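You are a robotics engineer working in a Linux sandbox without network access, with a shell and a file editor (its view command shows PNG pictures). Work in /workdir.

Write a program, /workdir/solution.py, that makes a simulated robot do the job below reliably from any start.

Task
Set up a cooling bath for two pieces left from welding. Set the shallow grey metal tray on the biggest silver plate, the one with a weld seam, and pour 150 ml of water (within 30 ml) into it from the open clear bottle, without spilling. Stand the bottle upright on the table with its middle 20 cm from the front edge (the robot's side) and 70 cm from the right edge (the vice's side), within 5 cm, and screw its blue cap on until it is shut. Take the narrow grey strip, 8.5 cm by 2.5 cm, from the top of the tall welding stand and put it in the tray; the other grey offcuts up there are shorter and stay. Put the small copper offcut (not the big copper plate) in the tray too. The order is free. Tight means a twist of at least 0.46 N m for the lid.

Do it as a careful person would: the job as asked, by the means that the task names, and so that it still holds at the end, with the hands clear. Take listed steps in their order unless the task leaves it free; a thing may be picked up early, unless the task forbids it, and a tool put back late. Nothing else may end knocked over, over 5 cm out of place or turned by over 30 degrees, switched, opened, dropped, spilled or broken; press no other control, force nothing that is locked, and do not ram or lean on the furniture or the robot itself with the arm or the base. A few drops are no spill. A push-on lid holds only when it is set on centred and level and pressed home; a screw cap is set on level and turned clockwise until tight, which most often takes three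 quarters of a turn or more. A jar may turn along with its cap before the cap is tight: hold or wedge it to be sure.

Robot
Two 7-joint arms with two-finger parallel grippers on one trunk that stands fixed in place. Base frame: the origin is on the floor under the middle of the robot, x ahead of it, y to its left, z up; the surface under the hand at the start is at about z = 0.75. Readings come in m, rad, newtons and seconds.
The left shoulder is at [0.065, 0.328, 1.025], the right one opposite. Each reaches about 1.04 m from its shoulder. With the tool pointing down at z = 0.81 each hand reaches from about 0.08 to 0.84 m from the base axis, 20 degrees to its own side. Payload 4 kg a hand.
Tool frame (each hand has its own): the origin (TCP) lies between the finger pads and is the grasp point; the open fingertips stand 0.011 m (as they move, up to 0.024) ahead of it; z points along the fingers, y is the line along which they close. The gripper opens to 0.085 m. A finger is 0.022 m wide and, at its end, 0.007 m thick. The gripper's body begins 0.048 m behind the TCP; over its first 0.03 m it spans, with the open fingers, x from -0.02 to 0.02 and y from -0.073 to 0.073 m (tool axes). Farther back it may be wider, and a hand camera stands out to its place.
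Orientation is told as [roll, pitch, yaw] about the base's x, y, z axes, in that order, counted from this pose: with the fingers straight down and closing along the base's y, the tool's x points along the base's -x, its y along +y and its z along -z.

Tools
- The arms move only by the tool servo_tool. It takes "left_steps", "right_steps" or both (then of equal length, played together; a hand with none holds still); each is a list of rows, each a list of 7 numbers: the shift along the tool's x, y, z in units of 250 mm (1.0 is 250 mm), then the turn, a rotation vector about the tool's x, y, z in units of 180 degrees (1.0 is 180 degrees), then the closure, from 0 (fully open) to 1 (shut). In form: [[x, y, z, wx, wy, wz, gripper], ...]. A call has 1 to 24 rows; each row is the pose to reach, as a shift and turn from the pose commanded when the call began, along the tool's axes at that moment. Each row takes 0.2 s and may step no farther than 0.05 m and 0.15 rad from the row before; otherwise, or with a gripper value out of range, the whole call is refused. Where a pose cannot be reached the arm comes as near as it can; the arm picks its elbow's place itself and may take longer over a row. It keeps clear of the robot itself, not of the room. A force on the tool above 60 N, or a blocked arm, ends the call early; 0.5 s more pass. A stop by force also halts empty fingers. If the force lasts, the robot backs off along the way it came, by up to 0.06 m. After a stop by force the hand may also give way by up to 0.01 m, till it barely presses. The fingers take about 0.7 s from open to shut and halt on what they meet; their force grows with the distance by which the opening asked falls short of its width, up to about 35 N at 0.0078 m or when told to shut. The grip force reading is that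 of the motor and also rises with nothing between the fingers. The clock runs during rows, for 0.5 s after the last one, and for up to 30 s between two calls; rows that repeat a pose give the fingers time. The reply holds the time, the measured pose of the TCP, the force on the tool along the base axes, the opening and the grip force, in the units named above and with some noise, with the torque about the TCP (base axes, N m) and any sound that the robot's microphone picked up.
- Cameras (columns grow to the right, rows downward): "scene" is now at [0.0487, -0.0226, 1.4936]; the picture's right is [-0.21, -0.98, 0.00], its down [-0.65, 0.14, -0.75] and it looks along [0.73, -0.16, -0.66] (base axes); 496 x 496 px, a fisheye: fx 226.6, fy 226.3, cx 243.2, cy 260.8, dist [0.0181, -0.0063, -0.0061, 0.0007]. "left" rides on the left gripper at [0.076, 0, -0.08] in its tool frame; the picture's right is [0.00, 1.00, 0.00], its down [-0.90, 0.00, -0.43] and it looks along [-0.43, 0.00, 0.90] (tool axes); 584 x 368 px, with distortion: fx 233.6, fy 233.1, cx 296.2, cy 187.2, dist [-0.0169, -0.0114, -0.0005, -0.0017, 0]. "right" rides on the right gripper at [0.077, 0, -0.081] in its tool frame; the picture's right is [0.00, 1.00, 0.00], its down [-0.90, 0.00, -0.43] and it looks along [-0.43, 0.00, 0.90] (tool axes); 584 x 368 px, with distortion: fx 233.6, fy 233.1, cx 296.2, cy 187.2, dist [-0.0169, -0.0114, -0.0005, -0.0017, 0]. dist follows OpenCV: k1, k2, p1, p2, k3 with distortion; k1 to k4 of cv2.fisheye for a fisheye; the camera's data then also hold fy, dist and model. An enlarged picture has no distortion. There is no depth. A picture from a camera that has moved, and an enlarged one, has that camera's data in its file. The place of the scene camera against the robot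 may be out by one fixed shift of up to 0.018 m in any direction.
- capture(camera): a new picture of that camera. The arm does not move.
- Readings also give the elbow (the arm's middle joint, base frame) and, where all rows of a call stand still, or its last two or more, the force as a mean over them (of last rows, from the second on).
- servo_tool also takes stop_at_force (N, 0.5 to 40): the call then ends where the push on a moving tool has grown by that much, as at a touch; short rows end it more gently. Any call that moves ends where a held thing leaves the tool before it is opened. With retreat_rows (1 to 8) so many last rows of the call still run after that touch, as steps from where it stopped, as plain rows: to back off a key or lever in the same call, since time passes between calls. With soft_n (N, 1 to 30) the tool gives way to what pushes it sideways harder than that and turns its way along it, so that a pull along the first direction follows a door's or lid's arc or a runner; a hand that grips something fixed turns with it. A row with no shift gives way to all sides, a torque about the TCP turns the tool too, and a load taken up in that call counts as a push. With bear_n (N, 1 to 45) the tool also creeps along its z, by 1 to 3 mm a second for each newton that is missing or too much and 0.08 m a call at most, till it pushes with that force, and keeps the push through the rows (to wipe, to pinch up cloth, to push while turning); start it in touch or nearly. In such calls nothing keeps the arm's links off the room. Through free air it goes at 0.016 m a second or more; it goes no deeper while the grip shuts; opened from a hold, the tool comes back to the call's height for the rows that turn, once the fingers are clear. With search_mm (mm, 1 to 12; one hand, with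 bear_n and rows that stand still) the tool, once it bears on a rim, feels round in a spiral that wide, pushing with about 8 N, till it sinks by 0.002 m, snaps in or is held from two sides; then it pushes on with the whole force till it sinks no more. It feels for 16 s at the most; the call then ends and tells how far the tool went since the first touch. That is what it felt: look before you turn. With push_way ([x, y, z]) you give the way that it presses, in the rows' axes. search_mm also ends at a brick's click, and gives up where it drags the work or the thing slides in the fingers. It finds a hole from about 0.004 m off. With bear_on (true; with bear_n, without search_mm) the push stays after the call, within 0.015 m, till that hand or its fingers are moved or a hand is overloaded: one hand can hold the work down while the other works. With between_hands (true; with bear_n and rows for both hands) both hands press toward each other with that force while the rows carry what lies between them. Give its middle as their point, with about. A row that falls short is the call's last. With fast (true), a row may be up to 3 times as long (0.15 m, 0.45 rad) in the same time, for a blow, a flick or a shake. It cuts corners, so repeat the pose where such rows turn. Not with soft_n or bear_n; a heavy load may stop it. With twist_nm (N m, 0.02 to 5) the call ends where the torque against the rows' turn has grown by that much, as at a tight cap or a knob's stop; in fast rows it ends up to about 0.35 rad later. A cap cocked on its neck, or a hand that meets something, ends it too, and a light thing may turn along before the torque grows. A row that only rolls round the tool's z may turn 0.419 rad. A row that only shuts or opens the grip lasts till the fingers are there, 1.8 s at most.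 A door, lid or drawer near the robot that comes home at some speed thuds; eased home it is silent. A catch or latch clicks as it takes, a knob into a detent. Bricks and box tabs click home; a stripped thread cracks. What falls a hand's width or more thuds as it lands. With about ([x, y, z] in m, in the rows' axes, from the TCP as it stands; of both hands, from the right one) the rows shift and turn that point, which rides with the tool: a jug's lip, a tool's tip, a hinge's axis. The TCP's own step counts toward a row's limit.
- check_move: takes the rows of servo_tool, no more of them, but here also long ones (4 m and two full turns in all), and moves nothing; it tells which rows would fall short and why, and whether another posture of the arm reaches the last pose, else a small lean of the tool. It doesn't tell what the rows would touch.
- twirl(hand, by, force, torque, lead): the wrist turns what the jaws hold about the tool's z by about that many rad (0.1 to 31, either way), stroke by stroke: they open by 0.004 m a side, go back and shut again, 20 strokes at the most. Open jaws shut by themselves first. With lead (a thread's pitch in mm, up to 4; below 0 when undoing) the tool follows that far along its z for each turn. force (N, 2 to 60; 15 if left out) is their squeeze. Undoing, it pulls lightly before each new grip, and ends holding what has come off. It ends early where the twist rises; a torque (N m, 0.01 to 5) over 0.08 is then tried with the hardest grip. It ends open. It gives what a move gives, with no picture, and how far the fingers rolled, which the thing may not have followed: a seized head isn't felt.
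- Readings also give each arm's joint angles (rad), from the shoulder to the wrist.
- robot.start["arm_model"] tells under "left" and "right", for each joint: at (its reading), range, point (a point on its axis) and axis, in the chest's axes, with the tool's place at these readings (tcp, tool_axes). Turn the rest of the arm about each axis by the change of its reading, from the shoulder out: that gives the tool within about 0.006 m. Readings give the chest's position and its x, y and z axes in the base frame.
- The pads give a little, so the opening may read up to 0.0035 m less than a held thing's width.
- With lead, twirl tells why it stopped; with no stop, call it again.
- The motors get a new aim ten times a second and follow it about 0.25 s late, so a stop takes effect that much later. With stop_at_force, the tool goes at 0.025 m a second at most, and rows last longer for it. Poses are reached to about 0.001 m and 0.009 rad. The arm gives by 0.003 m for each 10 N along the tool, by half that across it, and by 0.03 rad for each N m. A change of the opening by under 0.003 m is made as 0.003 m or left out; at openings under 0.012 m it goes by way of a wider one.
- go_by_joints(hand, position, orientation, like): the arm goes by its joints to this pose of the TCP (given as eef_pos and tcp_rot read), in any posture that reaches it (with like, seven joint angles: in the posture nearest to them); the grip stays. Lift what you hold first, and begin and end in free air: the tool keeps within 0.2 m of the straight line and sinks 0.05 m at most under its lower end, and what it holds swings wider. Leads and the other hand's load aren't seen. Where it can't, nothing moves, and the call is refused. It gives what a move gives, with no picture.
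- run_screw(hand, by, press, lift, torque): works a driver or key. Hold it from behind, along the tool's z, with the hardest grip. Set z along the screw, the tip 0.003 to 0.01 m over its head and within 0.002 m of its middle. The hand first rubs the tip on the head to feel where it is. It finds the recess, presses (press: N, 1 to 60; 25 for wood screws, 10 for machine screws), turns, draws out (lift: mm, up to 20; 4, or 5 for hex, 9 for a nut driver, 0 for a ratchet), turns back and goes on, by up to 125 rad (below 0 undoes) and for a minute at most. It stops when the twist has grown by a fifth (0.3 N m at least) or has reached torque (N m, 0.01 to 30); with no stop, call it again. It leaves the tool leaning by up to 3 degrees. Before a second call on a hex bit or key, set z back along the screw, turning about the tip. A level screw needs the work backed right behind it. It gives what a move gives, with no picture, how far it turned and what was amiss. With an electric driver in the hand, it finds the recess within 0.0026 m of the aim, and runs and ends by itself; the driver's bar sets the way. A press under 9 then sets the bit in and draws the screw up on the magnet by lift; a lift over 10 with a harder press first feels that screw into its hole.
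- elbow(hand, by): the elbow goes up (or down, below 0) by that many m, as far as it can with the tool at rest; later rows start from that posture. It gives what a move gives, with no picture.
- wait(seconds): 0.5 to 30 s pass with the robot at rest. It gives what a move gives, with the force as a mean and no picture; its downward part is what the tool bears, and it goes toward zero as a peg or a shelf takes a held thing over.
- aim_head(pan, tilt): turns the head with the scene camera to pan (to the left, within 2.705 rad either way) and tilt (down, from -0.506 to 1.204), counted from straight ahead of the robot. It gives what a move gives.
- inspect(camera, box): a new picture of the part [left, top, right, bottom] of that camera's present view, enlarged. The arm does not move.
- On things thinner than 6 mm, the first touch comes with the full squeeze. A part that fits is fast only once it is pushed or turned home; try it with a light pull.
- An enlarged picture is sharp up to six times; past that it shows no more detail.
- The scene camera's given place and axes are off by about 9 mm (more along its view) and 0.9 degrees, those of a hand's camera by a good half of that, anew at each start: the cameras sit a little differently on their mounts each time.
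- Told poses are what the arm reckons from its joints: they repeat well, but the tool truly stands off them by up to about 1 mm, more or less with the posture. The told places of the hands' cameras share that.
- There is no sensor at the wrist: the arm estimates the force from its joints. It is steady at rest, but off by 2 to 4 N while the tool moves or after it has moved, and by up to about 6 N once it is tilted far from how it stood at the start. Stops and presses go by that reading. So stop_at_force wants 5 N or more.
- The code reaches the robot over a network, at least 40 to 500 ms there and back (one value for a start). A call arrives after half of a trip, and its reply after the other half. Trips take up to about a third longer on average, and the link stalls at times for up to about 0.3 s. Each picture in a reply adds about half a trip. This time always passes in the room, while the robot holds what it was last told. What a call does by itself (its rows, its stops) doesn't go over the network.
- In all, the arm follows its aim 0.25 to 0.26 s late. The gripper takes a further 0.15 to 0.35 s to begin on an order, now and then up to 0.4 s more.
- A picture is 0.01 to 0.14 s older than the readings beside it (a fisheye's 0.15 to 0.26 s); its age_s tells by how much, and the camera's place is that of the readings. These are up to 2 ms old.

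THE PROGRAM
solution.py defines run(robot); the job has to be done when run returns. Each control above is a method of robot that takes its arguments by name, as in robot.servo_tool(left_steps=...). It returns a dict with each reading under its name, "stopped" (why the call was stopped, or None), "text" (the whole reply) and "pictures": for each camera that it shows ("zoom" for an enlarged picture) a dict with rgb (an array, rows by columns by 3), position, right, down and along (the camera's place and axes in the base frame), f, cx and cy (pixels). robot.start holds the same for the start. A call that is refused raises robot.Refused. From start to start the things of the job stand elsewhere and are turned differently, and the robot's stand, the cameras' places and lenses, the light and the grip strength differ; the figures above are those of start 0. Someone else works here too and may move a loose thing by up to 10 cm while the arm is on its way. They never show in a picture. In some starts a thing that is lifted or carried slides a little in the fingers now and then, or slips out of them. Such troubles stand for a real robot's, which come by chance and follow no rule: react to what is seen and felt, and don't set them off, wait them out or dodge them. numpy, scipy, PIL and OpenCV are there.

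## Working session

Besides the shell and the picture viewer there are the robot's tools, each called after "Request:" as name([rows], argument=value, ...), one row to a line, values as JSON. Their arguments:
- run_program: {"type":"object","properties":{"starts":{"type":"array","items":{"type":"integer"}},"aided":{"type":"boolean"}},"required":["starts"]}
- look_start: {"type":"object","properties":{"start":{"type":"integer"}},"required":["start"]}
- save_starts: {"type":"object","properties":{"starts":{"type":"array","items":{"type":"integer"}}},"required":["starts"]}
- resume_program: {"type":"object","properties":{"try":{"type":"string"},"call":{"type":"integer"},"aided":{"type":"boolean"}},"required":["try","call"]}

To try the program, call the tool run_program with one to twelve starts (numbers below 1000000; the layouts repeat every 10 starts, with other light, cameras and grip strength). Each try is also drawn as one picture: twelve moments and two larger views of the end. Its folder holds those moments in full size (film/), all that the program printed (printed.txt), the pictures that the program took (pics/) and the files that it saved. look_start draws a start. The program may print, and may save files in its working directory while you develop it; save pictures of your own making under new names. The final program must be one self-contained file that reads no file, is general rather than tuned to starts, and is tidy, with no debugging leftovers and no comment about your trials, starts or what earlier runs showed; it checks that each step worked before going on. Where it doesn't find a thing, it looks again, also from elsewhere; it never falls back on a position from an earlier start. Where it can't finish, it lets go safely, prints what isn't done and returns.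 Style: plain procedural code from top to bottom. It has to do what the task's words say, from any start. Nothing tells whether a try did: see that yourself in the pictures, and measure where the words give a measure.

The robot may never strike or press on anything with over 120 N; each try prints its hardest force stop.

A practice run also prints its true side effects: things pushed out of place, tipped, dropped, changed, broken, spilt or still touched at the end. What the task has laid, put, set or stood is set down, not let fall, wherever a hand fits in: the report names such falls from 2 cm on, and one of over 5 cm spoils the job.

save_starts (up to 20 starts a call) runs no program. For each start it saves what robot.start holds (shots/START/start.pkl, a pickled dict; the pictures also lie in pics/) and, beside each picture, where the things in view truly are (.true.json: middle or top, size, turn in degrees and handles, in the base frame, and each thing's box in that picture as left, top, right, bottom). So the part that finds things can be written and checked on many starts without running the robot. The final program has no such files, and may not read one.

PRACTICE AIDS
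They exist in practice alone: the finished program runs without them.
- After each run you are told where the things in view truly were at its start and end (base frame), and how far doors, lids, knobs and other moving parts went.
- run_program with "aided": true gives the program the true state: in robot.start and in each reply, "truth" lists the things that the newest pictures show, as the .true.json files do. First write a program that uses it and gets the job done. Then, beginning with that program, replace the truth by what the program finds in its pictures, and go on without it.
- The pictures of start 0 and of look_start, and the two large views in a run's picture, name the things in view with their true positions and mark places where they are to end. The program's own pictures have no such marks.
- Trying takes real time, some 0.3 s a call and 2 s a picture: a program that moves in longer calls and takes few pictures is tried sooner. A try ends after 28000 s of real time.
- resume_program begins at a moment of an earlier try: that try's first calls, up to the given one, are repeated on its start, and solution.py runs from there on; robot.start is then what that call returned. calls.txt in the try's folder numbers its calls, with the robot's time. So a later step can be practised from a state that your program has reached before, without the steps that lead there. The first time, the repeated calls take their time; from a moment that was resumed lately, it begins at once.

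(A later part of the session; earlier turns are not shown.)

```bash
cd /workdir; sed -n 1,440p src/e_steps.py
```

```text
# ---------------------------------------------------------------- keeping track of the things

def overview():
    """Enlarged views of the table's near half from the head."""
    return [zoom('scene', np.array([0.45, y, TABLE]), 0.3) for y in (-0.3, 0.14)]


def survey():
    """Looks over the table with every camera, calibrates them and finds the things."""
    views = [as_view(camera, state['robot'].start['pictures'][camera]) for camera in HANDS]
    for hand in HANDS:
        unfold(hand)
    call('aim_head', pan=0.0, tilt=0.95)
    views += [look('scene'), look('left'), look('right')] + overview()
    tours = {'left': [(0.36, 0.18, 1.08, -20, 20), (0.42, 0.08, 1.05, -110, 15), (0.33, 0.15, 1.05, 50, 5)],
             'right': [(0.42, -0.55, 1.06, -50, 25), (0.50, -0.20, 1.05, 10, 20), (0.38, -0.12, 1.05, 110, 15)]}
    for hand in HANDS:
        for way in tours[hand]:
            glide(hand, np.array(way, float))
            views.append(look(hand))
        glide(hand, PARK[hand])
    world['table'] = table_corner(*calibrate(views))
    state['first views'] = views
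    for name in ('bottle', 'tray', 'plate', 'cap', 'copper'):
        spot = find(name, views)
        if spot is not None:
            note(name, spot)
    locate('bottle', 'tray', 'plate')


def in_tray(name):
    """Whether the piece was last seen lying on the tray's floor."""
    return name in world and 'tray' in world and not on_stand(world[name]) and lies_over(world[name], 'tray', 0.012)


def shift_tray(spot):
    """Keeps the tray's new spot; what lies in it goes with it."""
    before = world.get('tray', spot)
    turn = Rotation.from_euler('z', spot[3] - before[3], degrees=True)
    for piece in filter(in_tray, PIECES):
        world[piece] = np.r_[spot[:3] + turn.apply(world[piece][:3] - before[:3]), world[piece][3] + spot[3] - before[3]]
    world['tray'] = spot


def note(name, spot):
    """Keeps the spot at which a thing has been seen, and tells whether it is a different one."""
    before = world.get(name, spot)
    spot = np.r_[spot[:3], 0.0 if name in ('cap', 'bottle') else wrap(spot[3], 180, before[3])]
    if name == 'tray':
        shift_tray(spot)
    world[name] = spot
    return apart(spot, before) > 0.012 or abs(spot[3] - before[3]) > 10


def search_stand():
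    """Looks at the stand's top from several sides. Returns the strip's spot there, or None."""
    (front, _), sides, _ = KEEP_OUT['stand']
    middle = on_table(front + 0.12, np.mean(sides)) + (STAND_TOP - TABLE) * UP
    views, spot = [], None
    for shift, yaw, lean in (((-0.16, 0.0), 0, 42), ((-0.15, -0.11), 20, 38), ((-0.15, 0.06), -25, 38)):
        if spot is None:
            travel('left', np.r_[middle[:2] + shift, STAND_TOP + 0.125, yaw, lean])
            views.append(zoom('left', middle, 0.12))
            spot = find('strip', views, near=np.r_[middle, 0]) if len(views) > 1 else None
    return spot


def search_table(name, last):
    """Looks from the head, and with the empty hands above the last spot and from other sides. Returns a spot or None."""
    tour = [('right', (0.45, -0.22, 1.06, 10, 20)), ('left', (0.40, 0.12, 1.06, -40, 20)), ('left', (0.34, 0.22, 1.06, 15, 15)),
            ('right', (0.36, -0.15, 1.06, 110, 15)), ('left', (0.36, 0.10, 1.06, -120, 15)), ('right', (0.36, -0.42, 1.06, -20, 15))]
    if last is not None:
        last = np.r_[last[:2], TABLE, last[3]]
        hand = 'left' if last[1] > 0 and not state['held']['left'] else 'right'
        tour.insert(0, (hand, (*(last - 0.05 * np.r_[heading(MIDDLE_YAW[hand]), 0])[:2], 1.06, MIDDLE_YAW[hand], 0)))
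    views = overview()
    for hand, way in tour:
        way = np.array(way, float)
        if state['held'][hand] or clearance(hand, way, hand_balls(opening(hand)))[0] < 0.005:
            continue
        travel(hand, way)
        views.append(look(hand))
        spot = None if last is None else find(name, views + [zoom(hand, last, 0.15)], near=last)
        park(hand)
        spot = find(name, views) if spot is None else spot
        if spot is not None:
            return spot
    return None


def search(name):
    """Finds a thing that is not where it was thought to be."""
    last, spot = world.get(name), None
    for hand in HANDS:
        if not state['held'][hand]:
            park(hand)
    if name == 'strip' and (last is None or on_stand(last)):
        spot = search_stand()
    if spot is None:
        spot = search_table(name, last)
    if spot is None:
        world.pop(name, None)
        raise RuntimeError('the %s is not to be seen' % name)
    note(name, spot)


def locate(*names):
    for name in names:
        if name not in world:
            search(name)


def moved_meanwhile(name):
    """Looks from the head whether a thing has been moved, and keeps its new spot if so."""
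    balls = thing_balls(name, world[name])
    top = balls[balls[:, 2] > balls[:, 2].max() - 0.01, :3]
    view = zoom('scene', top.mean(0), 0.2)
    spot = find(name, [view], near=world[name]) if hidden(view, top, view['robot']).mean() < 0.4 else None
    return spot is not None and apart(spot, world[name]) > 0.012 and note(name, spot)


def look_closely(hand, name):
    """Looks at a thing below the hand, or searches for it. Tells whether it lies about where it was thought to."""
    before = world[name]
    spot = find(name, [look(hand), zoom(hand, before, SIZE[name][0] / 2 + 0.025)], near=before)
    if spot is None and not on_stand(before):
        glide(hand, raised(present_way(hand), 0.12))
        spot = find(name, [look(hand), zoom(hand, before, 0.14)], near=before)
    if spot is None:
        search(name)
        return False
    return not note(name, spot)


def find_dropped(hand, name):
    """Looks for a thing that has just slipped out of the hand."""
    here = present_way(hand)
    let_go(hand, SIZE[name][1] + 0.012)
    offset, (fronts, sides, _) = here[:3] - on_table(0, 0), KEEP_OUT['stand']
    over_stand = offset[0] > fronts[0] and sides[0] < offset[1] < sides[1]
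    world[name] = np.r_[here[:2], STAND_TOP if over_stand else TABLE, here[3]]
    search(name)


# ---------------------------------------------------------------- the strip and the copper offcut

def drop_way(hand, name, grip):
    """The best way to lay a piece that was taken at the way grip on the tray's floor, its spot there, and their merit."""
    tray, other = world['tray'], 'copper' if name == 'strip' else 'strip'
    taken = thing_balls(other, world[other])[:, :3] if other in world else np.zeros((1, 3))
    best = (None, None, -np.inf)
    for side, reach in ((90, 0.022), (270, 0.022), (0, 0.028), (180, 0.028)):
        bed = np.r_[tray[:3] + reach * heading(tray[3] + side) + TRAY_WALL * UP, tray[3] + side + 90]
        overlaps = np.linalg.norm(thing_balls(name, bed)[:, None, :3] - taken, axis=-1).min() < 0.034
        for yaw in yaws_for(hand, bed[3]):
            turn = Rotation.from_euler('z', yaw - grip[3], degrees=True)
            way = np.r_[bed[:3] + turn.apply(grip[:3] - world[name][:3]), yaw, grip[4]]
            gap = approach_gap(hand, way, SIZE[name][1] + 0.012, ('tray', *PIECES, 'plate', 'arm'))
            merit = min(gap, 0.02) - 0.00005 * abs(yaw - grip[3]) - overlaps
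            if gap > 0 and merit > best[2]:
                best = (way, bed, merit)
    return best


def piece_grips(name, misses):
    """The ways to pinch a flat piece by its long edges, best first, as (hand, way)."""
    spot, width = world[name], SIZE[name][1]
    ignore = (name, 'plate', 'arm', 'stand') if on_stand(spot) else (name, 'plate', 'arm')
    backs = np.roll((0.018, 0.026, 0.008) if on_stand(spot) else (0.0, 0.014, -0.014), -misses)
    options = []
    for back in backs:
        for hand in HANDS:
            for yaw in yaws_for(hand, spot[3]):
                for lean in (0, 10, 20, 30, 40):
                    way = pinch_way(spot[:3] - back * heading(yaw), yaw, lean, width)
                    gap = approach_gap(hand, way, width + 0.012, ignore)
                    merit = drop_way(hand, name, way)[2] if gap > 0 else -np.inf
                    if np.isfinite(merit):
                        options.append((merit + min(gap, 0.03) - 0.0003 * lean, hand, way))
        if options:
            break
    return [option[1:] for option in sorted(options, key=lambda option: -option[0])]


def way_off_stand(hand, hover):
    """Ways from over the stand down to a free place at the height of the way hover, which do not pass over the tray."""
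    start, best, best_cost = present_way(hand), [], np.inf
    for place in level_sheet(on_table(0.22, 1.04), (0.12, 0.2), 0.02).reshape(-1, 3):
        passes = any(lies_over(point, 'tray', -0.035) for point in np.linspace(start[:3], place, 20))
        cost = apart(place, on_table(0.2, 1.17)) + 5 * max(0.06 - room_at(place), 0) + passes
        for yaw in (hover[3], start[3]):
            ways = [np.r_[place[:2], start[2:]], np.r_[place[:2], hover[2], yaw, hover[4]]]
            if cost < best_cost and clearance(hand, spaced(ways, 0.02, 10), loaded_balls(hand)).min() > 0.008:
                best, best_cost = ways, cost
    return best


def lay_in_tray(hand, name):
    """Carries a piece that the hand has just gripped low over the tray's rim and sets it down. Tells whether it got there."""
    width, grip, over_rim = SIZE[name][1], present_way(hand), SIZE['tray'][2] + 0.009
    glide(hand, raised(grip, 0.05 if on_stand(grip) else over_rim), step=0.01, ease=2)
    for _ in range(5):
        if not still_holds(hand, width):
            return False
        moved_meanwhile('bottle')
        drop, bed, _ = drop_way(hand, name, grip)
        if drop is None:
            break
        hover = raised(drop, over_rim)
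        ways = way_off_stand(hand, hover) if pose(hand)[0][2] > STAND_TOP else []
        if ways:
            glide(hand, *ways, step=0.02, turn=5.0, ease=3)
        if not carry(hand, hover, [hover[2], OVER_ALL], width, (*PIECES, 'plate', 'tray')):
            return False
        tray = find('tray', [look(hand), zoom('scene', world['tray'], 0.2)], near=world['tray'])
        if tray is not None and apart(tray, world['tray']) > 0.008:
            note('tray', tray)
            continue
        glide(hand, raised(drop, 0.014), step=0.01)
        touch_down(hand, drop)
        if not still_holds(hand, width):
            return False
        world[name] = bed
        withdraw(hand, width + 0.010)
        return True
    raise RuntimeError('there is no room to lay it in the tray')


def fetch_piece(name):
    """Puts the strip or the copper offcut into the tray."""
    width, misses = SIZE[name][1], 0
    locate('bottle', 'tray', name)
    for _ in range(12):
        if in_tray(name):
            return
        moved_meanwhile('bottle')
        moved_meanwhile('tray')
        grips = piece_grips(name, misses)
        if not grips:
            make_room(piece_grips, name, misses)
            continue
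        hand, way = grips[0]
        park(other_hand(hand))
        set_grip(hand, width + (0.008 if on_stand(world[name]) else 0.012))
        travel(hand, viewpoint(way), ignore=(name, 'plate'))
        if not look_closely(hand, name):
            continue
        grips = [grip for by, grip in piece_grips(name, misses) if by == hand and np.abs(grip - way)[3:].max() < 15]
        if not grips:
            continue
        way = grips[0]
        glide(hand, raised(way, 0.035))
        glide(hand, raised(way, 0.005), step=0.005, stop_at_force=10)
        above = touch_down(hand, way)
        if above is not None and above < 0.0025:
            glide(hand, raised(present_way(hand), 0.0006))
            set_grip(hand, 0)
        if not width - 0.004 < opening(hand) < width + 0.003:
            misses += 1
            withdraw(hand, width + 0.012)
            continue
        take_hold(hand, name)
        if lay_in_tray(hand, name):
            look_closely(hand, name)
        else:
            find_dropped(hand, name)
    raise RuntimeError('it could not be gripped')


# ---------------------------------------------------------------- the tray

def wall_reach(wall):
    return SIZE['tray'][1 if wall % 180 else 0] / 2 - TRAY_WALL / 2


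def wall_way(tray, wall, yaw):
    """The way that pinches the middle of a tray's wall; wall is its heading from the tray's long side."""
    return pinch_way(tray[:3] + wall_reach(wall) * heading(tray[3] + wall) + 0.009 * UP, yaw, 0, TRAY_WALL)


def tray_move(hand, bed):
    """The best way to take the tray by a wall and set it on the bed, as (hand, wall, grip, set-down way), or None."""
    tray, ignore, options = world['tray'], ('tray', 'plate', *filter(in_tray, PIECES), 'arm'), []
    for wall in (90, 270, 0, 180):
        for yaw in yaws_for(hand, tray[3] + wall + 90):
            grip = wall_way(tray, wall, yaw)
            gap = approach_gap(hand, grip, 0.025, ignore)
            load = in_tool_frame(thing_balls('tray', tray), grip[:3], tool_axes(grip))
            for end_yaw in yaws_for(hand, bed[3] + wall + 90):
                end = wall_way(np.r_[bed[:3], tray[3] + end_yaw - yaw], wall, end_yaw)
                end_gap = min(approach_gap(hand, end, 0.02, ignore), clearance(hand, end, load, ignore + ('tools', 'back'))[0])
                if min(gap, end_gap) > 0:
                    merit = min(gap, 0.03) + min(end_gap, 0.03) - 0.0001 * abs(end_yaw - yaw) - 0.015 * (wall % 180 == 0)
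                    options.append((merit, wall, grip, end, load))
    best, best_cost = None, np.inf
    for merit, wall, grip, end, load in sorted(options, key=lambda option: -option[0])[:4]:
        balls = np.vstack([hand_balls(TRAY_WALL), load])
        cost = plan_route(hand, raised(grip, 0.035), raised(end, 0.03), [TABLE], balls, ignore)[1] - 20 * merit
        if cost < best_cost:
            best, best_cost = (hand, wall, grip, end), cost
    return best


def next_tray_move():
    """A move onto the plate with the right hand, or one with the left hand that brings a far tray within its reach."""
    move = tray_move('right', world['plate'] + [0, 0, SIZE['plate'][2], 0])
    for from_front, from_right in ((0.17, 1.04), (0.26, 0.98), (0.12, 0.95)):
        if move is None and apart(world['tray'], SHOULDER['right']) > 0.66:
            move = tray_move('left', np.r_[on_table(from_front, from_right), world['tray'][3]])
    return move


def tray_on_plate():
    return apart(world['tray'], world['plate']) < 0.02


def set_tray_down(hand, wall, end):
    """Carries the gripped tray low over the table and sets it down at the way end, unless it is lost on the way."""
    width, grip, ignore = opening(hand), present_way(hand), ('tray', 'plate', *filter(in_tray, PIECES))
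    glide(hand, raised(grip, 0.035), step=0.01, ease=2)
    moved_meanwhile('bottle')
    if carry(hand, raised(end, 0.03), [TABLE], width, ignore, step=0.015):
        glide(hand, raised(end, 0.016), step=0.01)
        touch_down(hand, end)
    here = present_way(hand)
    yaw = world['tray'][3] + here[3] - grip[3]
    middle = here[:3] - wall_reach(wall) * heading(yaw + wall)
    shift_tray(np.r_[middle[:2], level_under('tray', middle), yaw])
    withdraw(hand, 0.02)


def move_tray():
    """Sets the tray, with what lies in it, on the welded plate."""
    locate('bottle', 'tray', 'plate')
    for _ in range(12):
        if tray_on_plate():
            return
        moved_meanwhile('bottle')
        moved_meanwhile('plate')
        move = next_tray_move()
        if move is None:
            make_room(next_tray_move)
            continue
        hand, wall, grip, end = move
        park(other_hand(hand))
        set_grip(hand, 0.025)
        travel(hand, viewpoint(grip), ignore=('tray',))
        yaw = grip[3] - world['tray'][3]
        if not look_closely(hand, 'tray'):
            continue
        grip = wall_way(world['tray'], wall, world['tray'][3] + yaw)
        glide(hand, raised(grip, 0.03))
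        if glide(hand, grip, step=0.005, stop_at_force=8) or not 0.001 < set_grip(hand, 0) < 0.007:
            withdraw(hand, 0.025)
            continue
        take_hold(hand, 'tray')
        set_tray_down(hand, wall, end)
        look_closely(hand, 'tray')
        if tray_on_plate():
            park(hand)
            moved_meanwhile('plate')
    raise RuntimeError('it could not be gripped and carried')


# ---------------------------------------------------------------- holding the bottle

def grip_height():
    """How far the bottle's foot is below the point between the left hand's pads."""
    return RING_HEIGHT - state['neck'][2]


def grip_frame():
    """The point between the left hand's pads, and the axes ahead, left and up that ride with that hand."""
    position, axes = pose('left')
    axes = axes @ tool_axes(np.array([0, 0, 0, 0, GRIP_LEAN])).T
    return position + 0.002 * axes[:, 0], axes


def held_bottle():
    """The foot and the axis of the bottle in the left hand."""
    pivot, axes = grip_frame()
    return pivot + axes @ (state['neck'] - RING_HEIGHT * UP), axes[:, 2]


def bottle_way(place, yaw):
    """The way at which the left hand, coming from the side, has the bottle upright at the place."""
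    return np.r_[place[:3] + grip_height() * UP - (0.002 + state['neck'][0]) * heading(yaw), yaw, GRIP_LEAN]


def drawn_back(way, by):
    return way - np.r_[by * heading(way[3]), 0, 0]


def side_heading(place):
    """The heading from which the left hand best gets at a bottle that stands at the place, or None."""
    best, best_merit = None, -np.inf
    for yaw in range(-145, -30, 5):
        way = np.r_[place[:3] + CAPPING_GRIP * UP, yaw, GRIP_LEAN]
        back = drawn_back(way, 0.085)
        ways = spaced([raised(back, 0.2), back, way], 0.02, 10)
        gap = clearance('left', ways, hand_balls(FULL_OPENING), ('bottle', 'arm')).min()
        merit = min(gap, 0.04) - 0.0002 * abs(yaw + 95)
        if gap > 0 and merit > best_merit:
            best, best_merit = float(yaw), merit
    return best


def watch_bottle():
    """Tells from the ring on its neck how the bottle has slid between the fingers.

    The fingers keep the bottle centred, so a ring that seems to have moved sideways
    has one end misread, and its distance is not trusted.
    """
    if not still_holds('left', 2 * BOTTLE_RADIUS):
        let_go('left', FULL_OPENING)
        raise RuntimeError('the bottle slipped out of the hand')
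    pivot, axes = grip_frame()
    ring, fit = fit_round('ring', [look('left')], pivot + axes @ state['neck'], axes, (0.012, 0.004, 0.028))
    if fit > LEAST_FIT['ring'] and not state['capped']:
        ahead, aside, up = (ring - pivot) @ axes
        state['neck aside'].append(aside)
        centred = np.median(state['neck aside'])
        state['neck'] = np.array([ahead if abs(aside - centred) < 0.001 else state['neck'][0], centred, up])
    (foot, axis), balls = held_bottle(), thing_balls('bottle', np.zeros(4))
    state['load']['left'] = in_tool_frame(np.c_[foot + np.outer(balls[:, 2], axis), balls[:, 3]], *pose('left'))


def has_slid():
    """Whether the bottle has moved between the fingers since they shut on it."""
    return bool(np.any(np.abs(state['neck'] - state['neck at first']) > [0.005, 1, 0.003]))


def shut_on_bottle(yaw, height):
    """Brings the open left fingers round the standing bottle at this height and shuts them. Tells whether they hold it."""
    state['neck'] = (RING_HEIGHT - height) * UP
    if glide('left', bottle_way(world['bottle'], yaw), step=0.004) or not 0.072 < set_grip('left', 0) < 0.083:
        set_grip('left', FULL_OPENING)
        return False
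```

```bash
cd /workdir; sed -n 440,900p src/e_steps.py
```

```text
        return False
    take_hold('left', 'bottle')
    if height == POURING_GRIP:
        watch_bottle()
    state['neck at first'] = state['neck']
    return True


def close_in(way):
    """Moves the open left hand up to the bottle step by step. Tells whether the bottle stayed where it was."""
    for back, step in ((0.065, 0.02), (0.045, 0.008), (0.025, 0.004)):
        if glide('left', drawn_back(way, back), step=step) or moved_meanwhile('bottle'):
            return False
    return True


def take_bottle(height):
    """Grips the standing bottle from the side with the left hand, this high over its foot."""
    locate('bottle')
    park('right')
    let_go('left', FULL_OPENING)
    state['neck'] = (RING_HEIGHT - height) * UP
    for _ in range(8):
        turn_level()
        moved_meanwhile('bottle')
        yaw = side_heading(world['bottle'])
        if yaw is None:
            break
        travel('left', raised(drawn_back(bottle_way(world['bottle'], yaw), 0.085), 0.07))
        neck = world['bottle'][:3] + RING_HEIGHT * UP
        spot = find('bottle', [zoom('scene', neck, 0.15), look('left'), zoom('left', neck, 0.035)], near=world['bottle'])
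        if spot is None:
            search('bottle')
        elif not note('bottle', spot):
            way = bottle_way(spot, yaw)
            if close_in(way) and shut_on_bottle(yaw, height):
                return
            glide('left', drawn_back(way, 0.085), step=0.01)
    raise RuntimeError('the bottle could not be gripped')


def move_bottle(place, yaw):
    """Carries the upright bottle to above the place, low over the table and in short legs, watching it in the hand."""
    for _ in range(30):
        here, goal = present_way('left'), raised(bottle_way(place, yaw), CARRY_GAP)
        if goal[2] - here[2] > 0.004:
            glide('left', np.r_[here[:2], goal[2], here[3], goal[4]], step=0.006, ease=2)
        elif np.linalg.norm((here - goal)[:3]) > 0.005 or abs(here[3] - yaw) > 2:
            ways = loaded_route('left', goal, [TABLE, goal[2] + 0.035], ('bottle', 'plate'))
            glide('left', *spaced([here, *ways], 0.012, 5.0)[:12], step=0.012, turn=5.0, ease=3)
        else:
            return
        watch_bottle()
    raise RuntimeError('the bottle could not be carried')


def stand_bottle(place):
    """Stands the bottle that the left hand has at the place, and keeps hold of it."""
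    yaw = side_heading(place)
    move_bottle(place, yaw)
    way = bottle_way(place, yaw)
    if touch_down('left', way) is None and touch_down('left', raised(way, -0.015)) is None:
        raise RuntimeError('the bottle did not come to stand')
    world['bottle'] = np.r_[held_bottle()[0][:2], TABLE, 0]


def see_bottle_stand():
    """Looks from the head at the bottle that has just been let go. Tells whether it stands about where it was put."""
    spot = find('bottle', [zoom('scene', world['bottle'][:3] + RING_HEIGHT * UP, 0.15)], near=world['bottle'])
    return spot is not None and not note('bottle', spot)


def grip_anew(height):
    """Lets the bottle that the left hand has just stood settle upright, and grips it again at this height."""
    let_go('left', FULL_OPENING)
    call('wait', seconds=1.0)
    if not see_bottle_stand() or not shut_on_bottle(present_way('left')[3], height):
        leave_bottle()
        take_bottle(height)


def leave_bottle():
    let_go('left', FULL_OPENING)
    glide('left', drawn_back(present_way('left'), 0.075), step=0.008, ease=2)
    park('left')


def free_place(goal, room, from_cap=0.0):
    """The place nearest to the goal where the left hand can stand the bottle with this room round it, this far from the cap."""
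    for place in sorted(level_sheet(goal, (0.16, 0.3), 0.01).reshape(-1, 3), key=lambda place: apart(place, goal)):
        if room_at(place, ('bottle',)) > BOTTLE_RADIUS + room and (not from_cap or apart(place, world['cap']) > from_cap):
            if side_heading(place) is not None:
                return place
    raise RuntimeError('there is no room for the bottle')


def make_room(plan, *arguments):
    """Stands the bottle at the roomiest place with which the function plan finds a way to do its step."""
    stands = world.pop('bottle')
    places = [place for place in level_sheet(on_table(0.2, 0.85), (0.12, 0.3), 0.04).reshape(-1, 3) if room_at(place) > 0.07]
    tried, chosen = [stands], None
    for place in sorted(places, key=room_at, reverse=True) if plan(*arguments) else []:
        if chosen is None and min(apart(place, other) for other in tried) > 0.07 and side_heading(place) is not None:
            tried.append(place)
            world['bottle'] = np.r_[place, 0]
            chosen = place if plan(*arguments) else None
    world['bottle'] = stands
    if chosen is None:
        raise RuntimeError('there is no room for the hand')
    take_bottle(POURING_GRIP)
    stand_bottle(chosen)
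    leave_bottle()


# ---------------------------------------------------------------- pouring

def pouring_place(yaw, tilt):
    """The place under the grip at which the bottle, tipped to the hand's left, ends with its mouth over the tray."""
    reach = BOTTLE_HEIGHT - grip_height() + 0.02 + 0.035 * max(1 - tilt / 55, 0)
    return np.r_[(world['tray'][:3] - reach * heading(yaw + 90))[:2], TABLE]


def pouring_heading():
    """The left hand's heading for pouring, and None if there is no room."""
    best, best_merit = None, -np.inf
    for yaw in range(-130, -35, 5):
        ways = np.array([raised(bottle_way(pouring_place(yaw, tilt), yaw), CARRY_GAP) for tilt in (0, 20)])
        gap = clearance('left', ways[0], loaded_balls('left'), ('bottle', 'plate', 'arm'))[0]
        gap = min(gap, clearance('left', ways[1], loaded_balls('left'), ('bottle', 'plate', 'arm', 'tray'))[0])
        merit = min(gap, 0.03) - 0.0002 * abs(yaw + 80)
        if gap > 0 and merit > best_merit:
            best, best_merit = float(yaw), merit
    return best


def tipped(yaw, tilt):
    """The left hand's position and axes that tip the bottle by this angle towards the tray."""
    way, angle = bottle_way(pouring_place(yaw, tilt), yaw), np.radians(tilt)
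    height = max(CARRY_GAP + grip_height() * np.cos(angle) + BOTTLE_RADIUS * np.sin(angle), 0.11)
    return np.r_[way[:2], TABLE + height], Rotation.from_rotvec(-angle * heading(yaw)).as_matrix() @ tool_axes(way)


def tip_bottle(end, rate):
    """Tips the bottle from its present tilt to another by rate degrees a row, after easing onto the planned path."""
    yaw, axis = state['pouring heading'], held_bottle()[1]
    start = np.degrees(np.arctan2(axis @ heading(yaw + 90), axis[2]))
    (here, _), (planned, axes) = pose('left'), tipped(yaw, start)
    easing = np.linspace(here, planned, 1 + int(np.linalg.norm(planned - here) / 0.004))[1:]
    tilts = spaced([[0, 0, 0, start, 0], [0, 0, 0, end, 0]], 1, rate, ease=2)[:, 3]
    stopped = follow('left', [(position, axes) for position in easing] + [tipped(yaw, tilt) for tilt in tilts])
    if stopped:
        raise RuntimeError('tipping the bottle was stopped: ' + stopped)


def bring_bottle_to_tray():
    """Holds the bottle upright beside the tray, with a new grip if it has slid in the old one."""
    if state['held']['left'] != 'bottle':
        take_bottle(POURING_GRIP)
    regripped = False
    for _ in range(6):
        yaw = state['pouring heading'] = pouring_heading()
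        if yaw is None or not tray_on_plate():
            break
        move_bottle(pouring_place(yaw, 0), yaw)
        if has_slid() and not regripped:
            stand_bottle(free_place(pouring_place(yaw, 0), 0.015))
            grip_anew(POURING_GRIP)
            regripped = True
        elif not moved_meanwhile('tray'):
            return
    raise RuntimeError('there is no way to pour into the tray on the plate')


def read_level():
    """The water's height in the held bottle, or None: the one line on its far wall that stays level at several small tilts."""
    levels, lines = np.arange(0.03, 0.128, 0.0004), []
    for tilt in (0, 15, 30, 22, 8, 27):
        tip_bottle(tilt, 2.5)
        call('wait', seconds=2.0)
        watch_bottle()
        foot, axis = held_bottle()
        view = zoom('left', foot + 0.08 * axis + BOTTLE_BORE * heading(state['pouring heading']), 0.055)
        line = ndimage.maximum_filter1d(water_line(view, foot, axis, levels), 7)
        lines.append(np.log(ndimage.gaussian_filter1d(line, 2) + 0.001))
        score = np.exp(np.mean(lines[-3:], axis=0))
        if len(lines) >= 3 and score.max() > 0.42:
            return levels[score.argmax()]
    return None


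def water_level():
    """Brings the bottle to the tray and reads its level, anew if the bottle has slid meanwhile."""
    for tries in range(4):
        bring_bottle_to_tray()
        level = read_level()
        if level is not None and (tries >= 2 or not has_slid()):
            return level
        tip_bottle(0, 3.0)
    raise RuntimeError('the water in the bottle is not to be seen')


def pour():
    """Pours into the tray in stages, and reads from the level in the bottle how much has gone."""
    if not tray_on_plate():
        raise RuntimeError('the tray is not on the plate')
    kept = LEVEL_KEPT
    tilt = level = None
    for _ in range(6):
        before, level = level, water_level()
        full = state.setdefault('full level', level)
        poured = (full - level) * ML_PER_METRE
        if poured > WATER_ML - 16:
            tip_bottle(0, 3.0)
            return
        if tilt is not None:
            shown = level + (tilt - 90) * LEVEL_PER_DEGREE
            kept = shown - LEVEL_DRAINED if before - level > 0.003 else max(shown, kept + 0.003)
        aim = WATER_ML - 45 * (poured < 60)
        tilt = 90 + (kept - (full - aim / ML_PER_METRE)) / LEVEL_PER_DEGREE
        if not 75 < tilt < 100:
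            break
        tip_bottle(60, 3.0)
        watch_bottle()
        tip_bottle(tilt, 0.6)
        call('wait', seconds=7.0)
        tip_bottle(0, 3.0)
    raise RuntimeError('too little water came out')


# ---------------------------------------------------------------- the cap

def cap_way(spot, yaw):
    return pinch_way(spot[:3] + 0.003 * UP, yaw, 0, SIZE['cap'][0])


def cap_heading():
    """The right hand's best heading for pinching the cap, or None."""
    best, best_merit = None, -np.inf
    for yaw in range(-120, 166, 15):
        gap = approach_gap('right', cap_way(world['cap'], yaw), 0.055, ('cap', 'plate'))
        merit = min(gap, 0.025) - 0.0001 * abs(yaw - 30)
        if gap > 0 and merit > best_merit:
            best, best_merit = float(yaw), merit
    return best


def locate_neck():
    """The middle of the ring on the standing bottle, from two opposite sides, which also shows the hand camera's error."""
    ring, found = world['bottle'][:3] + RING_HEIGHT * UP, []
    for yaw in (140.0, -40.0):
        travel('right', viewpoint(cap_way(ring - SIZE['cap'][2] / 2 * UP, yaw)))
        view = zoom('right', ring, 0.045)
        place, fit = fit_round('ring', [view], ring)
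        if fit < LEAST_FIT['bottle']:
            raise RuntimeError("the bottle's neck is not to be seen")
        found.append(place)
    state['mount fix']['right'][:3] -= (found[1] - found[0]) / 2 @ view['axes']
    return np.mean(found, axis=0)


def stand_for_capping(from_cap):
    """Stands the bottle as near to its place as leaves room at the cap, holds it low and returns its ring's middle."""
    if state['held']['left'] != 'bottle':
        take_bottle(POURING_GRIP)
    elif grip_height() < POURING_GRIP - 0.01:
        park('right')
        grip_anew(POURING_GRIP)
    stand_bottle(free_place(on_table(*BOTTLE_FROM_CORNER), 0.015, from_cap))
    grip_anew(CAPPING_GRIP)
    return locate_neck()


def fetch_cap(yaw):
    """Pinches the cap with the right hand and lifts it. Tells whether the hand has it."""
    width = SIZE['cap'][0]
    set_grip('right', 0.055)
    travel('right', viewpoint(cap_way(world['cap'], yaw)), ignore=('cap',))
    if not look_closely('right', 'cap'):
        return False
    way = cap_way(world['cap'], yaw)
    glide('right', raised(way, 0.025))
    if glide('right', way, step=0.005, stop_at_force=8) or not width - 0.003 < set_grip('right', 0) < width + 0.002:
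        withdraw('right', 0.055)
        return False
    take_hold('right', 'cap')
    glide('right', raised(way, 0.03), step=0.01, ease=2)
    return True


def seat_cap(ring):
    """Sets the cap that the right hand holds on the neck and starts it on the thread. Tells whether it got there."""
    width, way = SIZE['cap'][0], cap_way(np.r_[ring[:2], TABLE + CAP_SEAT], -10.0)
    if not carry('right', raised(way, 0.04), [way[2] + 0.04], width, ('cap',)):
        return False
    glide('right', raised(way, 0.022), step=0.008)
    above = touch_down('right', way)
    if not still_holds('right', width):
        return False
    if above is not None and above > 0.003:
        call('servo_tool', right_steps=[[0, 0, 0, 0, 0, 0, 1.0]] * 2, bear_n=8, search_mm=5)
        if pose('right')[0][2] > way[2] + 0.003:
            set_grip('right', width + 0.012)
            glide('right', way, step=0.004, stop_at_force=8)
            set_grip('right', 0)
    call('servo_tool', right_steps=[[0, 0, 0, 0, 0, 0, 1.0]] * 4, bear_n=6)
    call('servo_tool', right_steps=[[0, 0, 0, 0, 0, 0.04 * row, 1.0] for row in range(1, 7)], bear_n=6, twist_nm=CAP_TORQUE)
    return still_holds('right', width)


def tighten_cap():
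    """Turns the seated cap. Tells whether it ran down the thread and then became tight; if not, takes it off again."""
    rolled = 0.0
    for _ in range(2):
        reply = call('twirl', hand='right', by=10, force=25, torque=CAP_TORQUE, lead=3)
        rolled += reply['fingers rolled']
        if reply['stopped']:
            break
    if 'torque' in (reply['stopped'] or '') and rolled > 1.5:
        return True
    if 0 < rolled < 10:
        call('twirl', hand='right', by=-rolled - 3, force=25, lead=-3)
    set_grip('right', 0)
    glide('right', raised(present_way('right'), 0.04), step=0.005, stop_at_force=15)
    return False


def screw_cap_on():
    """Screws the cap on with the right hand while the left hand holds the standing bottle."""
    if state['capped']:
        return
    locate('cap')
    moved_meanwhile('cap')
    from_cap = 0.115
    ring = stand_for_capping(from_cap)
    for _ in range(10):
        if state['held']['right'] is None:
            yaw = cap_heading()
            if yaw is None:
                from_cap += 0.03
                ring = stand_for_capping(from_cap)
                continue
            if not fetch_cap(yaw):
                continue
        if seat_cap(ring) and tighten_cap():
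            state['capped'] = True
            del world['cap']
            withdraw('right', 0.06)
            park('right')
            return
        if not still_holds('right', SIZE['cap'][0]):
            find_dropped('right', 'cap')
    raise RuntimeError('it could not be set on the neck')


def place_bottle():
    """Leaves the bottle standing at its place."""
    goal = on_table(*BOTTLE_FROM_CORNER)
    for _ in range(3):
        locate('bottle')
        if apart(world['bottle'], goal) > 0.025:
            if state['held']['left'] != 'bottle':
                take_bottle(POURING_GRIP)
            stand_bottle(free_place(goal, 0.006))
        if state['held']['left']:
            leave_bottle()
        if not see_bottle_stand():
            search('bottle')
        if apart(world['bottle'], goal) < 0.045:
            return
    raise RuntimeError('there is no room at its place')


# ---------------------------------------------------------------- the job

def set_down_anywhere(hand):
    """Sets what the hand holds down on whatever is below it; the bottle goes upright to the nearest free place."""
    name = state['held'][hand]
    if name == 'bottle':
        if abs(pose(hand)[1][2, 1]) > 0.05:
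            tip_bottle(0, 3.0)
        if held_bottle()[0][2] > TABLE + 0.005:
            stand_bottle(free_place(np.r_[pose(hand)[0][:2], TABLE], 0.01))
        leave_bottle()
    else:
        here = present_way(hand)
        glide(hand, np.r_[here[:2], TABLE, here[3:]], step=0.005, stop_at_force=7)
        withdraw(hand, opening(hand) + 0.012)
        world.pop(name, None)


def let_go_safely():
    """Empties both hands and takes them clear, as far as that can be done."""
    for hand in ('right', 'left') if 'table' in world else ():
        try:
            if state['held'][hand]:
                set_down_anywhere(hand)
            park(hand)
        except Exception as trouble:
            print('The %s hand could not be taken clear: %s.' % (hand, trouble))


def work_through(*steps):
    """Goes through the steps, which skip what is done already, up to three times. Prints what stays undone."""
    for _ in range(3):
        undone = []
        for aim, step, *arguments in steps:
            try:
                step(*arguments)
            except Exception as trouble:
                undone.append('Not done: %s (%s).' % (aim, trouble))
                let_go_safely()
        if not undone:
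            return True
    print('\n'.join(undone))
    return False


def run(robot):
    world.clear()
    state.clear()
    state.update({'robot': robot, 'now': dict(robot.start), 'closure': {hand: 0.0 for hand in HANDS},
                  'held': {hand: None for hand in HANDS}, 'load': {hand: np.zeros((0, 4)) for hand in HANDS},
                  'plain view': {}, 'mount fix': {camera: np.zeros(6) for camera in (*HANDS, 'scene')},
                  'neck aside': [], 'capped': False})
    if not work_through(('finding the table, the bottle, the tray and the plate, and so the whole job', survey)):
        return
    tray_step = ('setting the tray on the welded plate', move_tray)
    work_through(('putting the strip in the tray', fetch_piece, 'strip'),
                 ('putting the copper offcut in the tray', fetch_piece, 'copper'), tray_step)
    work_through(tray_step, ('pouring the water', pour))
    work_through(('screwing the cap on', screw_cap_on), ('standing the bottle at its place', place_bottle))
```

```bash
cd /workdir; cat dev/build.sh dev/ev.sh dev/shim.py dev/replay.py dev/vring.py dev/lg.py dev/slides.py
```

```text
#!/bin/sh
cd /workdir
case "$1" in
 log) cat src/*.py dev/shim.py > solution.py;;
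 final) cat src/*.py > solution.py;;
esac
python -m py_compile solution.py
#!/bin/sh
# condensed log: $1 folder, $2 first line pattern, $3 lines
grep -n -A$3 -m1 "$2" $1/log.txt | sed -e 's/ q \[[^]]*\]//' -e 's/^[0-9]*[-:]//' -e 's/ ez [0-9.]*//' -e 's/stopped in row \([0-9]*\) ([a-z ]*)/STOP\1/' -e 's/the force on the tool changed.*/force/' | cut -c1-130


# ======== development only
import pickle, builtins, traceback, time
OUT = open('log.txt', 'w')
def print(*a): builtins.print(*a, file=OUT, flush=True)
TRUE = {'sample tray': 'tray', 'welded sample plate': 'plate', 'water bottle': 'bottle', 'run-off strip': 'strip', 'copper offcut': 'copper', 'lid': 'cap', 'welding table': 'table'}
LOG = {'truth': {}, 'views': [], 'finds': [], 'water': []}
def spot_of(t):
    n = TRUE[t['name']]; yaw = t['yaw'] + (90 if t['size'][1] > t['size'][0] else 0)
    if n == 'table': return np.array([t['centre'][0] - 1.493 / 2, t['centre'][1] - 1.547 / 2, 0.75, 0.0])
    return np.array([*t['centre'][:2], t['centre'][2] - t['size'][2] / 2, yaw], float)
def note_truth(reply):
    for t in reply.get('truth', []):
        if t['name'] in TRUE:
            n = TRUE[t['name']]; old = LOG['truth'].get(n)
            if old and (np.abs(np.array(old['centre']) - t['centre']).max() > 0.002 or abs(old['tilt'] - t['tilt']) > 1): print('   truth', state.get('now', {}).get('clock'), n, t['centre'], t['yaw'], t['tilt'])
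            LOG['truth'][n] = t
_call = call
def call(tool, **a):
    r = _call(tool, **a); note_truth(r); LOG['n'] = LOG.get('n', 0) + 1
    if 'clock' in r and tool not in ('capture', 'inspect'):
        h = a.get('hand') or ('left' if 'left_steps' in a or tool == 'wait' else 'right')
        ex = [l for l in r['text'].split('\n') if not l.startswith(('left', 'right', 'chest', 'head', 'clock', 'stopped'))]
        print(LOG['n'], r['clock'], tool[:5], h[0], len(a.get(h + '_steps', [])), np.round(present_way(h), 4).tolist()[:3], np.round(present_way(h)[3:], 1), 'w', r[h + '_grip_width'], 'Fz', r[h + '_force'][2], 'q', np.round(r[h + '_joint angles'], 1).tolist(), 'ez', r[h + '_elbow'][2], (r['stopped'] or '')[:75], ex or '')
    return r
_as_view = as_view
def as_view(camera, picture):
    v = _as_view(camera, picture); v['truth'] = dict(LOG['truth']); v['id'] = len(LOG['views']); v['call'] = LOG.get('n', 0)
    v['tool'] = {h: pose(h) for h in HANDS}; v['width'] = {h: opening(h) for h in HANDS}
    LOG['views'].append(v); return v
def traced(name, result=False):
    f = globals()[name]
    def g(*a, **k):
        print('>>', name, [x for x in a if isinstance(x, (str, int, float))])
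        r = f(*a, **k)
        if result: print('<<', name, np.round(r, 4) if isinstance(r, (float, np.ndarray)) else r)
        return r
    globals()[name] = g
for _n in ('survey', 'search', 'search_stand', 'search_table', 'fetch_piece', 'move_tray', 'set_tray_down', 'make_room', 'take_bottle', 'stand_bottle', 'grip_anew', 'pour', 'tip_bottle', 'screw_cap_on', 'place_bottle', 'leave_bottle', 'find_dropped', 'unfold', 'set_down_anywhere'):
    if _n in globals(): traced(_n)
for _n in ('lay_in_tray', 'water_level', 'locate_neck', 'fetch_cap', 'seat_cap', 'tighten_cap', 'touch_down', 'table_corner'):
    if _n in globals(): traced(_n, True)
_find = find
def find(name, views, near=None):
    t0 = time.process_time()
    LOG['finds'].append(dict(name=name, views=[v['id'] for v in views], near=None if near is None else near.copy(), world={k: v.copy() for k, v in world.items()},
                             fix={k: v.copy() for k, v in state['mount fix'].items()}, capped=state['capped'], call=LOG.get('n', 0)))
    spot = _find(name, views, near); LOG['finds'][-1]['spot'] = None if spot is None else spot.copy()
    t = LOG['truth'].get(name); err = ''
    if t and spot is not None:
        s = spot_of(t); err = 'err mm %s yaw %.1f' % (np.round((spot[:3] - s[:3]) * 1000, 1), 0 if name in ('cap', 'bottle') else wrap(spot[3] - s[3], 180))
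    print('   find#%d' % (len(LOG['finds']) - 1), name, [(v['camera'][0], v['id']) for v in views][-4:], None if spot is None else np.round(spot, 4).tolist(), err, 'cpu %.1f' % (time.process_time() - t0))
    return spot
_watch = watch_bottle
def watch_bottle():
    _watch(); foot, axis = held_bottle(); t = LOG['truth'].get('bottle')
    print('   neck', np.round(state['neck'] * 1000, 1), 'middle', np.round(foot + 0.109 * axis, 4), 'tilt %.1f' % np.degrees(np.arccos(min(axis[2], 1))), t and ('true', t['centre'], t['tilt']))
_water_line = water_line
def water_line(view, foot, axis, levels):
    r = _water_line(view, foot, axis, levels); LOG['water'].append(dict(view=view['id'], foot=foot, axis=axis, fix=state['mount fix']['left'].copy()))
    print('   line', view['id'], np.round(levels[r.argmax()], 4), np.round(r.max(), 2)); return r
_safely = let_go_safely
def let_go_safely():
    print('!! TROUBLE', traceback.format_exc()); builtins.print('TROUBLE', traceback.format_exc().strip().split('\n')[-1]); _safely()
_run = run
def run(robot):
    note_truth(robot.start)
    try: _run(robot)
    except Exception as e:
        print(traceback.format_exc()); builtins.print('CRASH', repr(e))
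    finally:
        print('END', {k: np.round(v, 4).tolist() for k, v in world.items()})
        for v in LOG['views']: v['rgb'] = cv2.imencode('.png', v['rgb'])[1]
        LOG['fix'] = state['mount fix']
        pickle.dump(LOG, open('log.pkl', 'wb'))
"""Replays the logged finds with the present code: python dev/replay.py names 'run patterns' [-v]"""
import sys; sys.path.insert(0,'/workdir/dev')
from vt import *
names=sys.argv[1].split(','); verbose='-v' in sys.argv
for d in runs(*[a for a in sys.argv[2:] if a!='-v']):
    L=load(d); state['first views']=L['views'][:13]; out=[]
    for k,f in enumerate(L['finds']):
        if f['name'] not in names or (f['near'] is None and f['name'] not in ('cap','bottle') and not verbose): continue
        world.clear(); world.update(f['world']); state['mount fix']=f['fix']; state['capped']=f['capped']
        views=[L['views'][i] for i in f['views']]; n=f['name']
        middle, reach = (np.r_[on_table(0.27, 0.8), 0], (0.27, 0.52)) if f['near'] is None else (f['near'], (0.125, 0.125))
        o=sorted((find_round if n in ('cap','bottle') else find_flat)(n,views,middle,reach),key=lambda o:-o[1])
        t=views[-1]['truth'].get(n); 
        if not o: out.append('#%d%s none'%(k,n[0])); continue
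        rival=max([s for p,s in o if apart(p,o[0][0])>.012],default=0)
        out.append('#%d%s/%s %.2f(%.2f) e%s'%(k,n[0],''.join(v['camera'][0] for v in views)[:3],o[0][1],rival,'%.1f'%(apart(o[0][0],spot_of(t))*1000) if t else '?'))
    print(d.split('/')[-1],' '.join(out))
import sys,glob,pickle; sys.path.insert(0,'dev')
from vt import *
def job(d):
    L=setup(d); out={}
    for P in PARS:
        g.update(P); R=[]
        for v in L['views']:
            if v['camera']!='left' or 'dist' not in v or not .07<v['width']['left']<.083: continue
            p,a=v['tool']['left']; axes=a@tool_axes(np.array([0,0,0,0,81.])).T; pivot=p+.002*axes[:,0]
            if p[2]<.85: continue
            ring,fit=fit_round('ring',[v],pivot+axes@[0,0,.0832],axes,(.012,.004,.028))
            R.append([*(ring-pivot)@axes*1000,fit,v['id']])
        out[str(P)]=np.array(R)
    return d,out
PARS=eval(sys.argv[1])
from multiprocessing import Pool
with Pool(2) as p: res=p.map(job,runs(*sys.argv[2:]),1)
for P in PARS:
    bad=[];jit=[];fits=[];n=0
    for d,o in res:
        R=o[str(P)]; 
        if len(R)<3: continue
        m=np.median(R[:,1]); ok=abs(R[:,1]-m)<1; n+=len(R); bad+=['%s#%d'%(d[-2:],r[4]) for r in R[~ok]]; jit+=list(np.abs(np.diff(R[ok,0]))); fits+=list(R[:,3])
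    print(P,n,'bad',len(bad),bad[:10],'jitter mean %.2f p95 %.2f max %.1f fit min %.2f med %.2f'%(np.mean(jit),np.percentile(jit,95),max(jit),min(fits),np.median(fits)))
import pickle, sys, numpy as np, cv2, glob
from PIL import Image, ImageDraw
def load(run):
    d = glob.glob('/workdir/runs/%03d_*' % run)[0] if isinstance(run, int) else run
    L = pickle.load(open(d + '/log.pkl', 'rb'))
    for v in L['views']: v['rgb'] = cv2.imdecode(v['rgb'], cv2.IMREAD_UNCHANGED)
    L['dir'] = d
    return L
def show(ims, n=3, scale=1.0, labels=None, out='/tmp/m.png'):
    ims = [Image.fromarray(np.clip(i, 0, 255).astype(np.uint8)).convert('RGB') for i in ims]
    ims = [im.resize((int(im.width * scale), int(im.height * scale)), Image.LANCZOS) for im in ims]
    w = max(i.width for i in ims); h = max(i.height for i in ims)
    M = Image.new('RGB', (w * n, h * ((len(ims) + n - 1) // n))); d = ImageDraw.Draw(M)
    for i, im in enumerate(ims):
        M.paste(im, ((i % n) * w, (i // n) * h))
        if labels: d.text(((i % n) * w + 3, (i // n) * h + 3), str(labels[i]), fill=(255, 255, 0))
    M.save(out)
def program(*parts):
    g = {}
    for p in parts or sorted(glob.glob('/workdir/src/*.py')): exec(compile(open(p).read(), p, 'exec'), g)
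    return g
import sys,re,glob,numpy as np
sys.path.insert(0,'/workdir/dev')
from lg import program
g=program('/workdir/src/a_head.py','/workdir/src/b_motion.py')
def slides(d):
    f=d+'/log.txt'
    import os
    if not os.path.exists(f): f=d+'/printed.txt'
    pend=[]; last={}; out=[]
    for l in open(f):
        m=re.match(r'\s+truth (\S+) (\w+) \[(.*)\] (\S+) (\S+)',l)
        if m: pend.append((m[2],np.array(eval(m[3])),float(m[4]),float(m[5]))); continue
        m=re.match(r'(\d+) (\S+) (\w+) ([lr]) (\d+) \[(.*?)\] \[(.*?)\] w (\S+)',l)
        if not m: continue
        p=np.array(eval(m[6])); yl=[float(x) for x in m[7].split()]; w=float(m[8]); R=g['tool_axes'](np.r_[p,yl])
        for n,c,yaw,tilt in pend:
            want={'strip':.026,'copper':.026,'cap':.037,'tray':.003,'bottle':.078}.get(n,9)
            if abs(w-want)<.0025 and np.linalg.norm(c-p)<.09:
                if n=='bottle' and tilt>12: continue
                o=np.r_[(c-p)@R*1000,tilt]
                if n not in last or np.abs(o-last[n]).max()>2.6: out.append('%s %s%s'%(m[1],n if n not in last else '->',np.round(o).astype(int).tolist())); last[n]=o
            elif w<.001 and n in last: out.append('%s %s LOST'%(m[1],n)); last.pop(n)
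            elif n not in last or np.linalg.norm(c-p)>.15: out.append('%s %s FREE %s'%(m[1],n,c.tolist())) if w>.01 and np.linalg.norm(c-p)>.1 else None
        pend=[]
    return out
for d in sys.argv[1:]: print(d[5:],' '.join(slides(d)).replace(', ',','))
```

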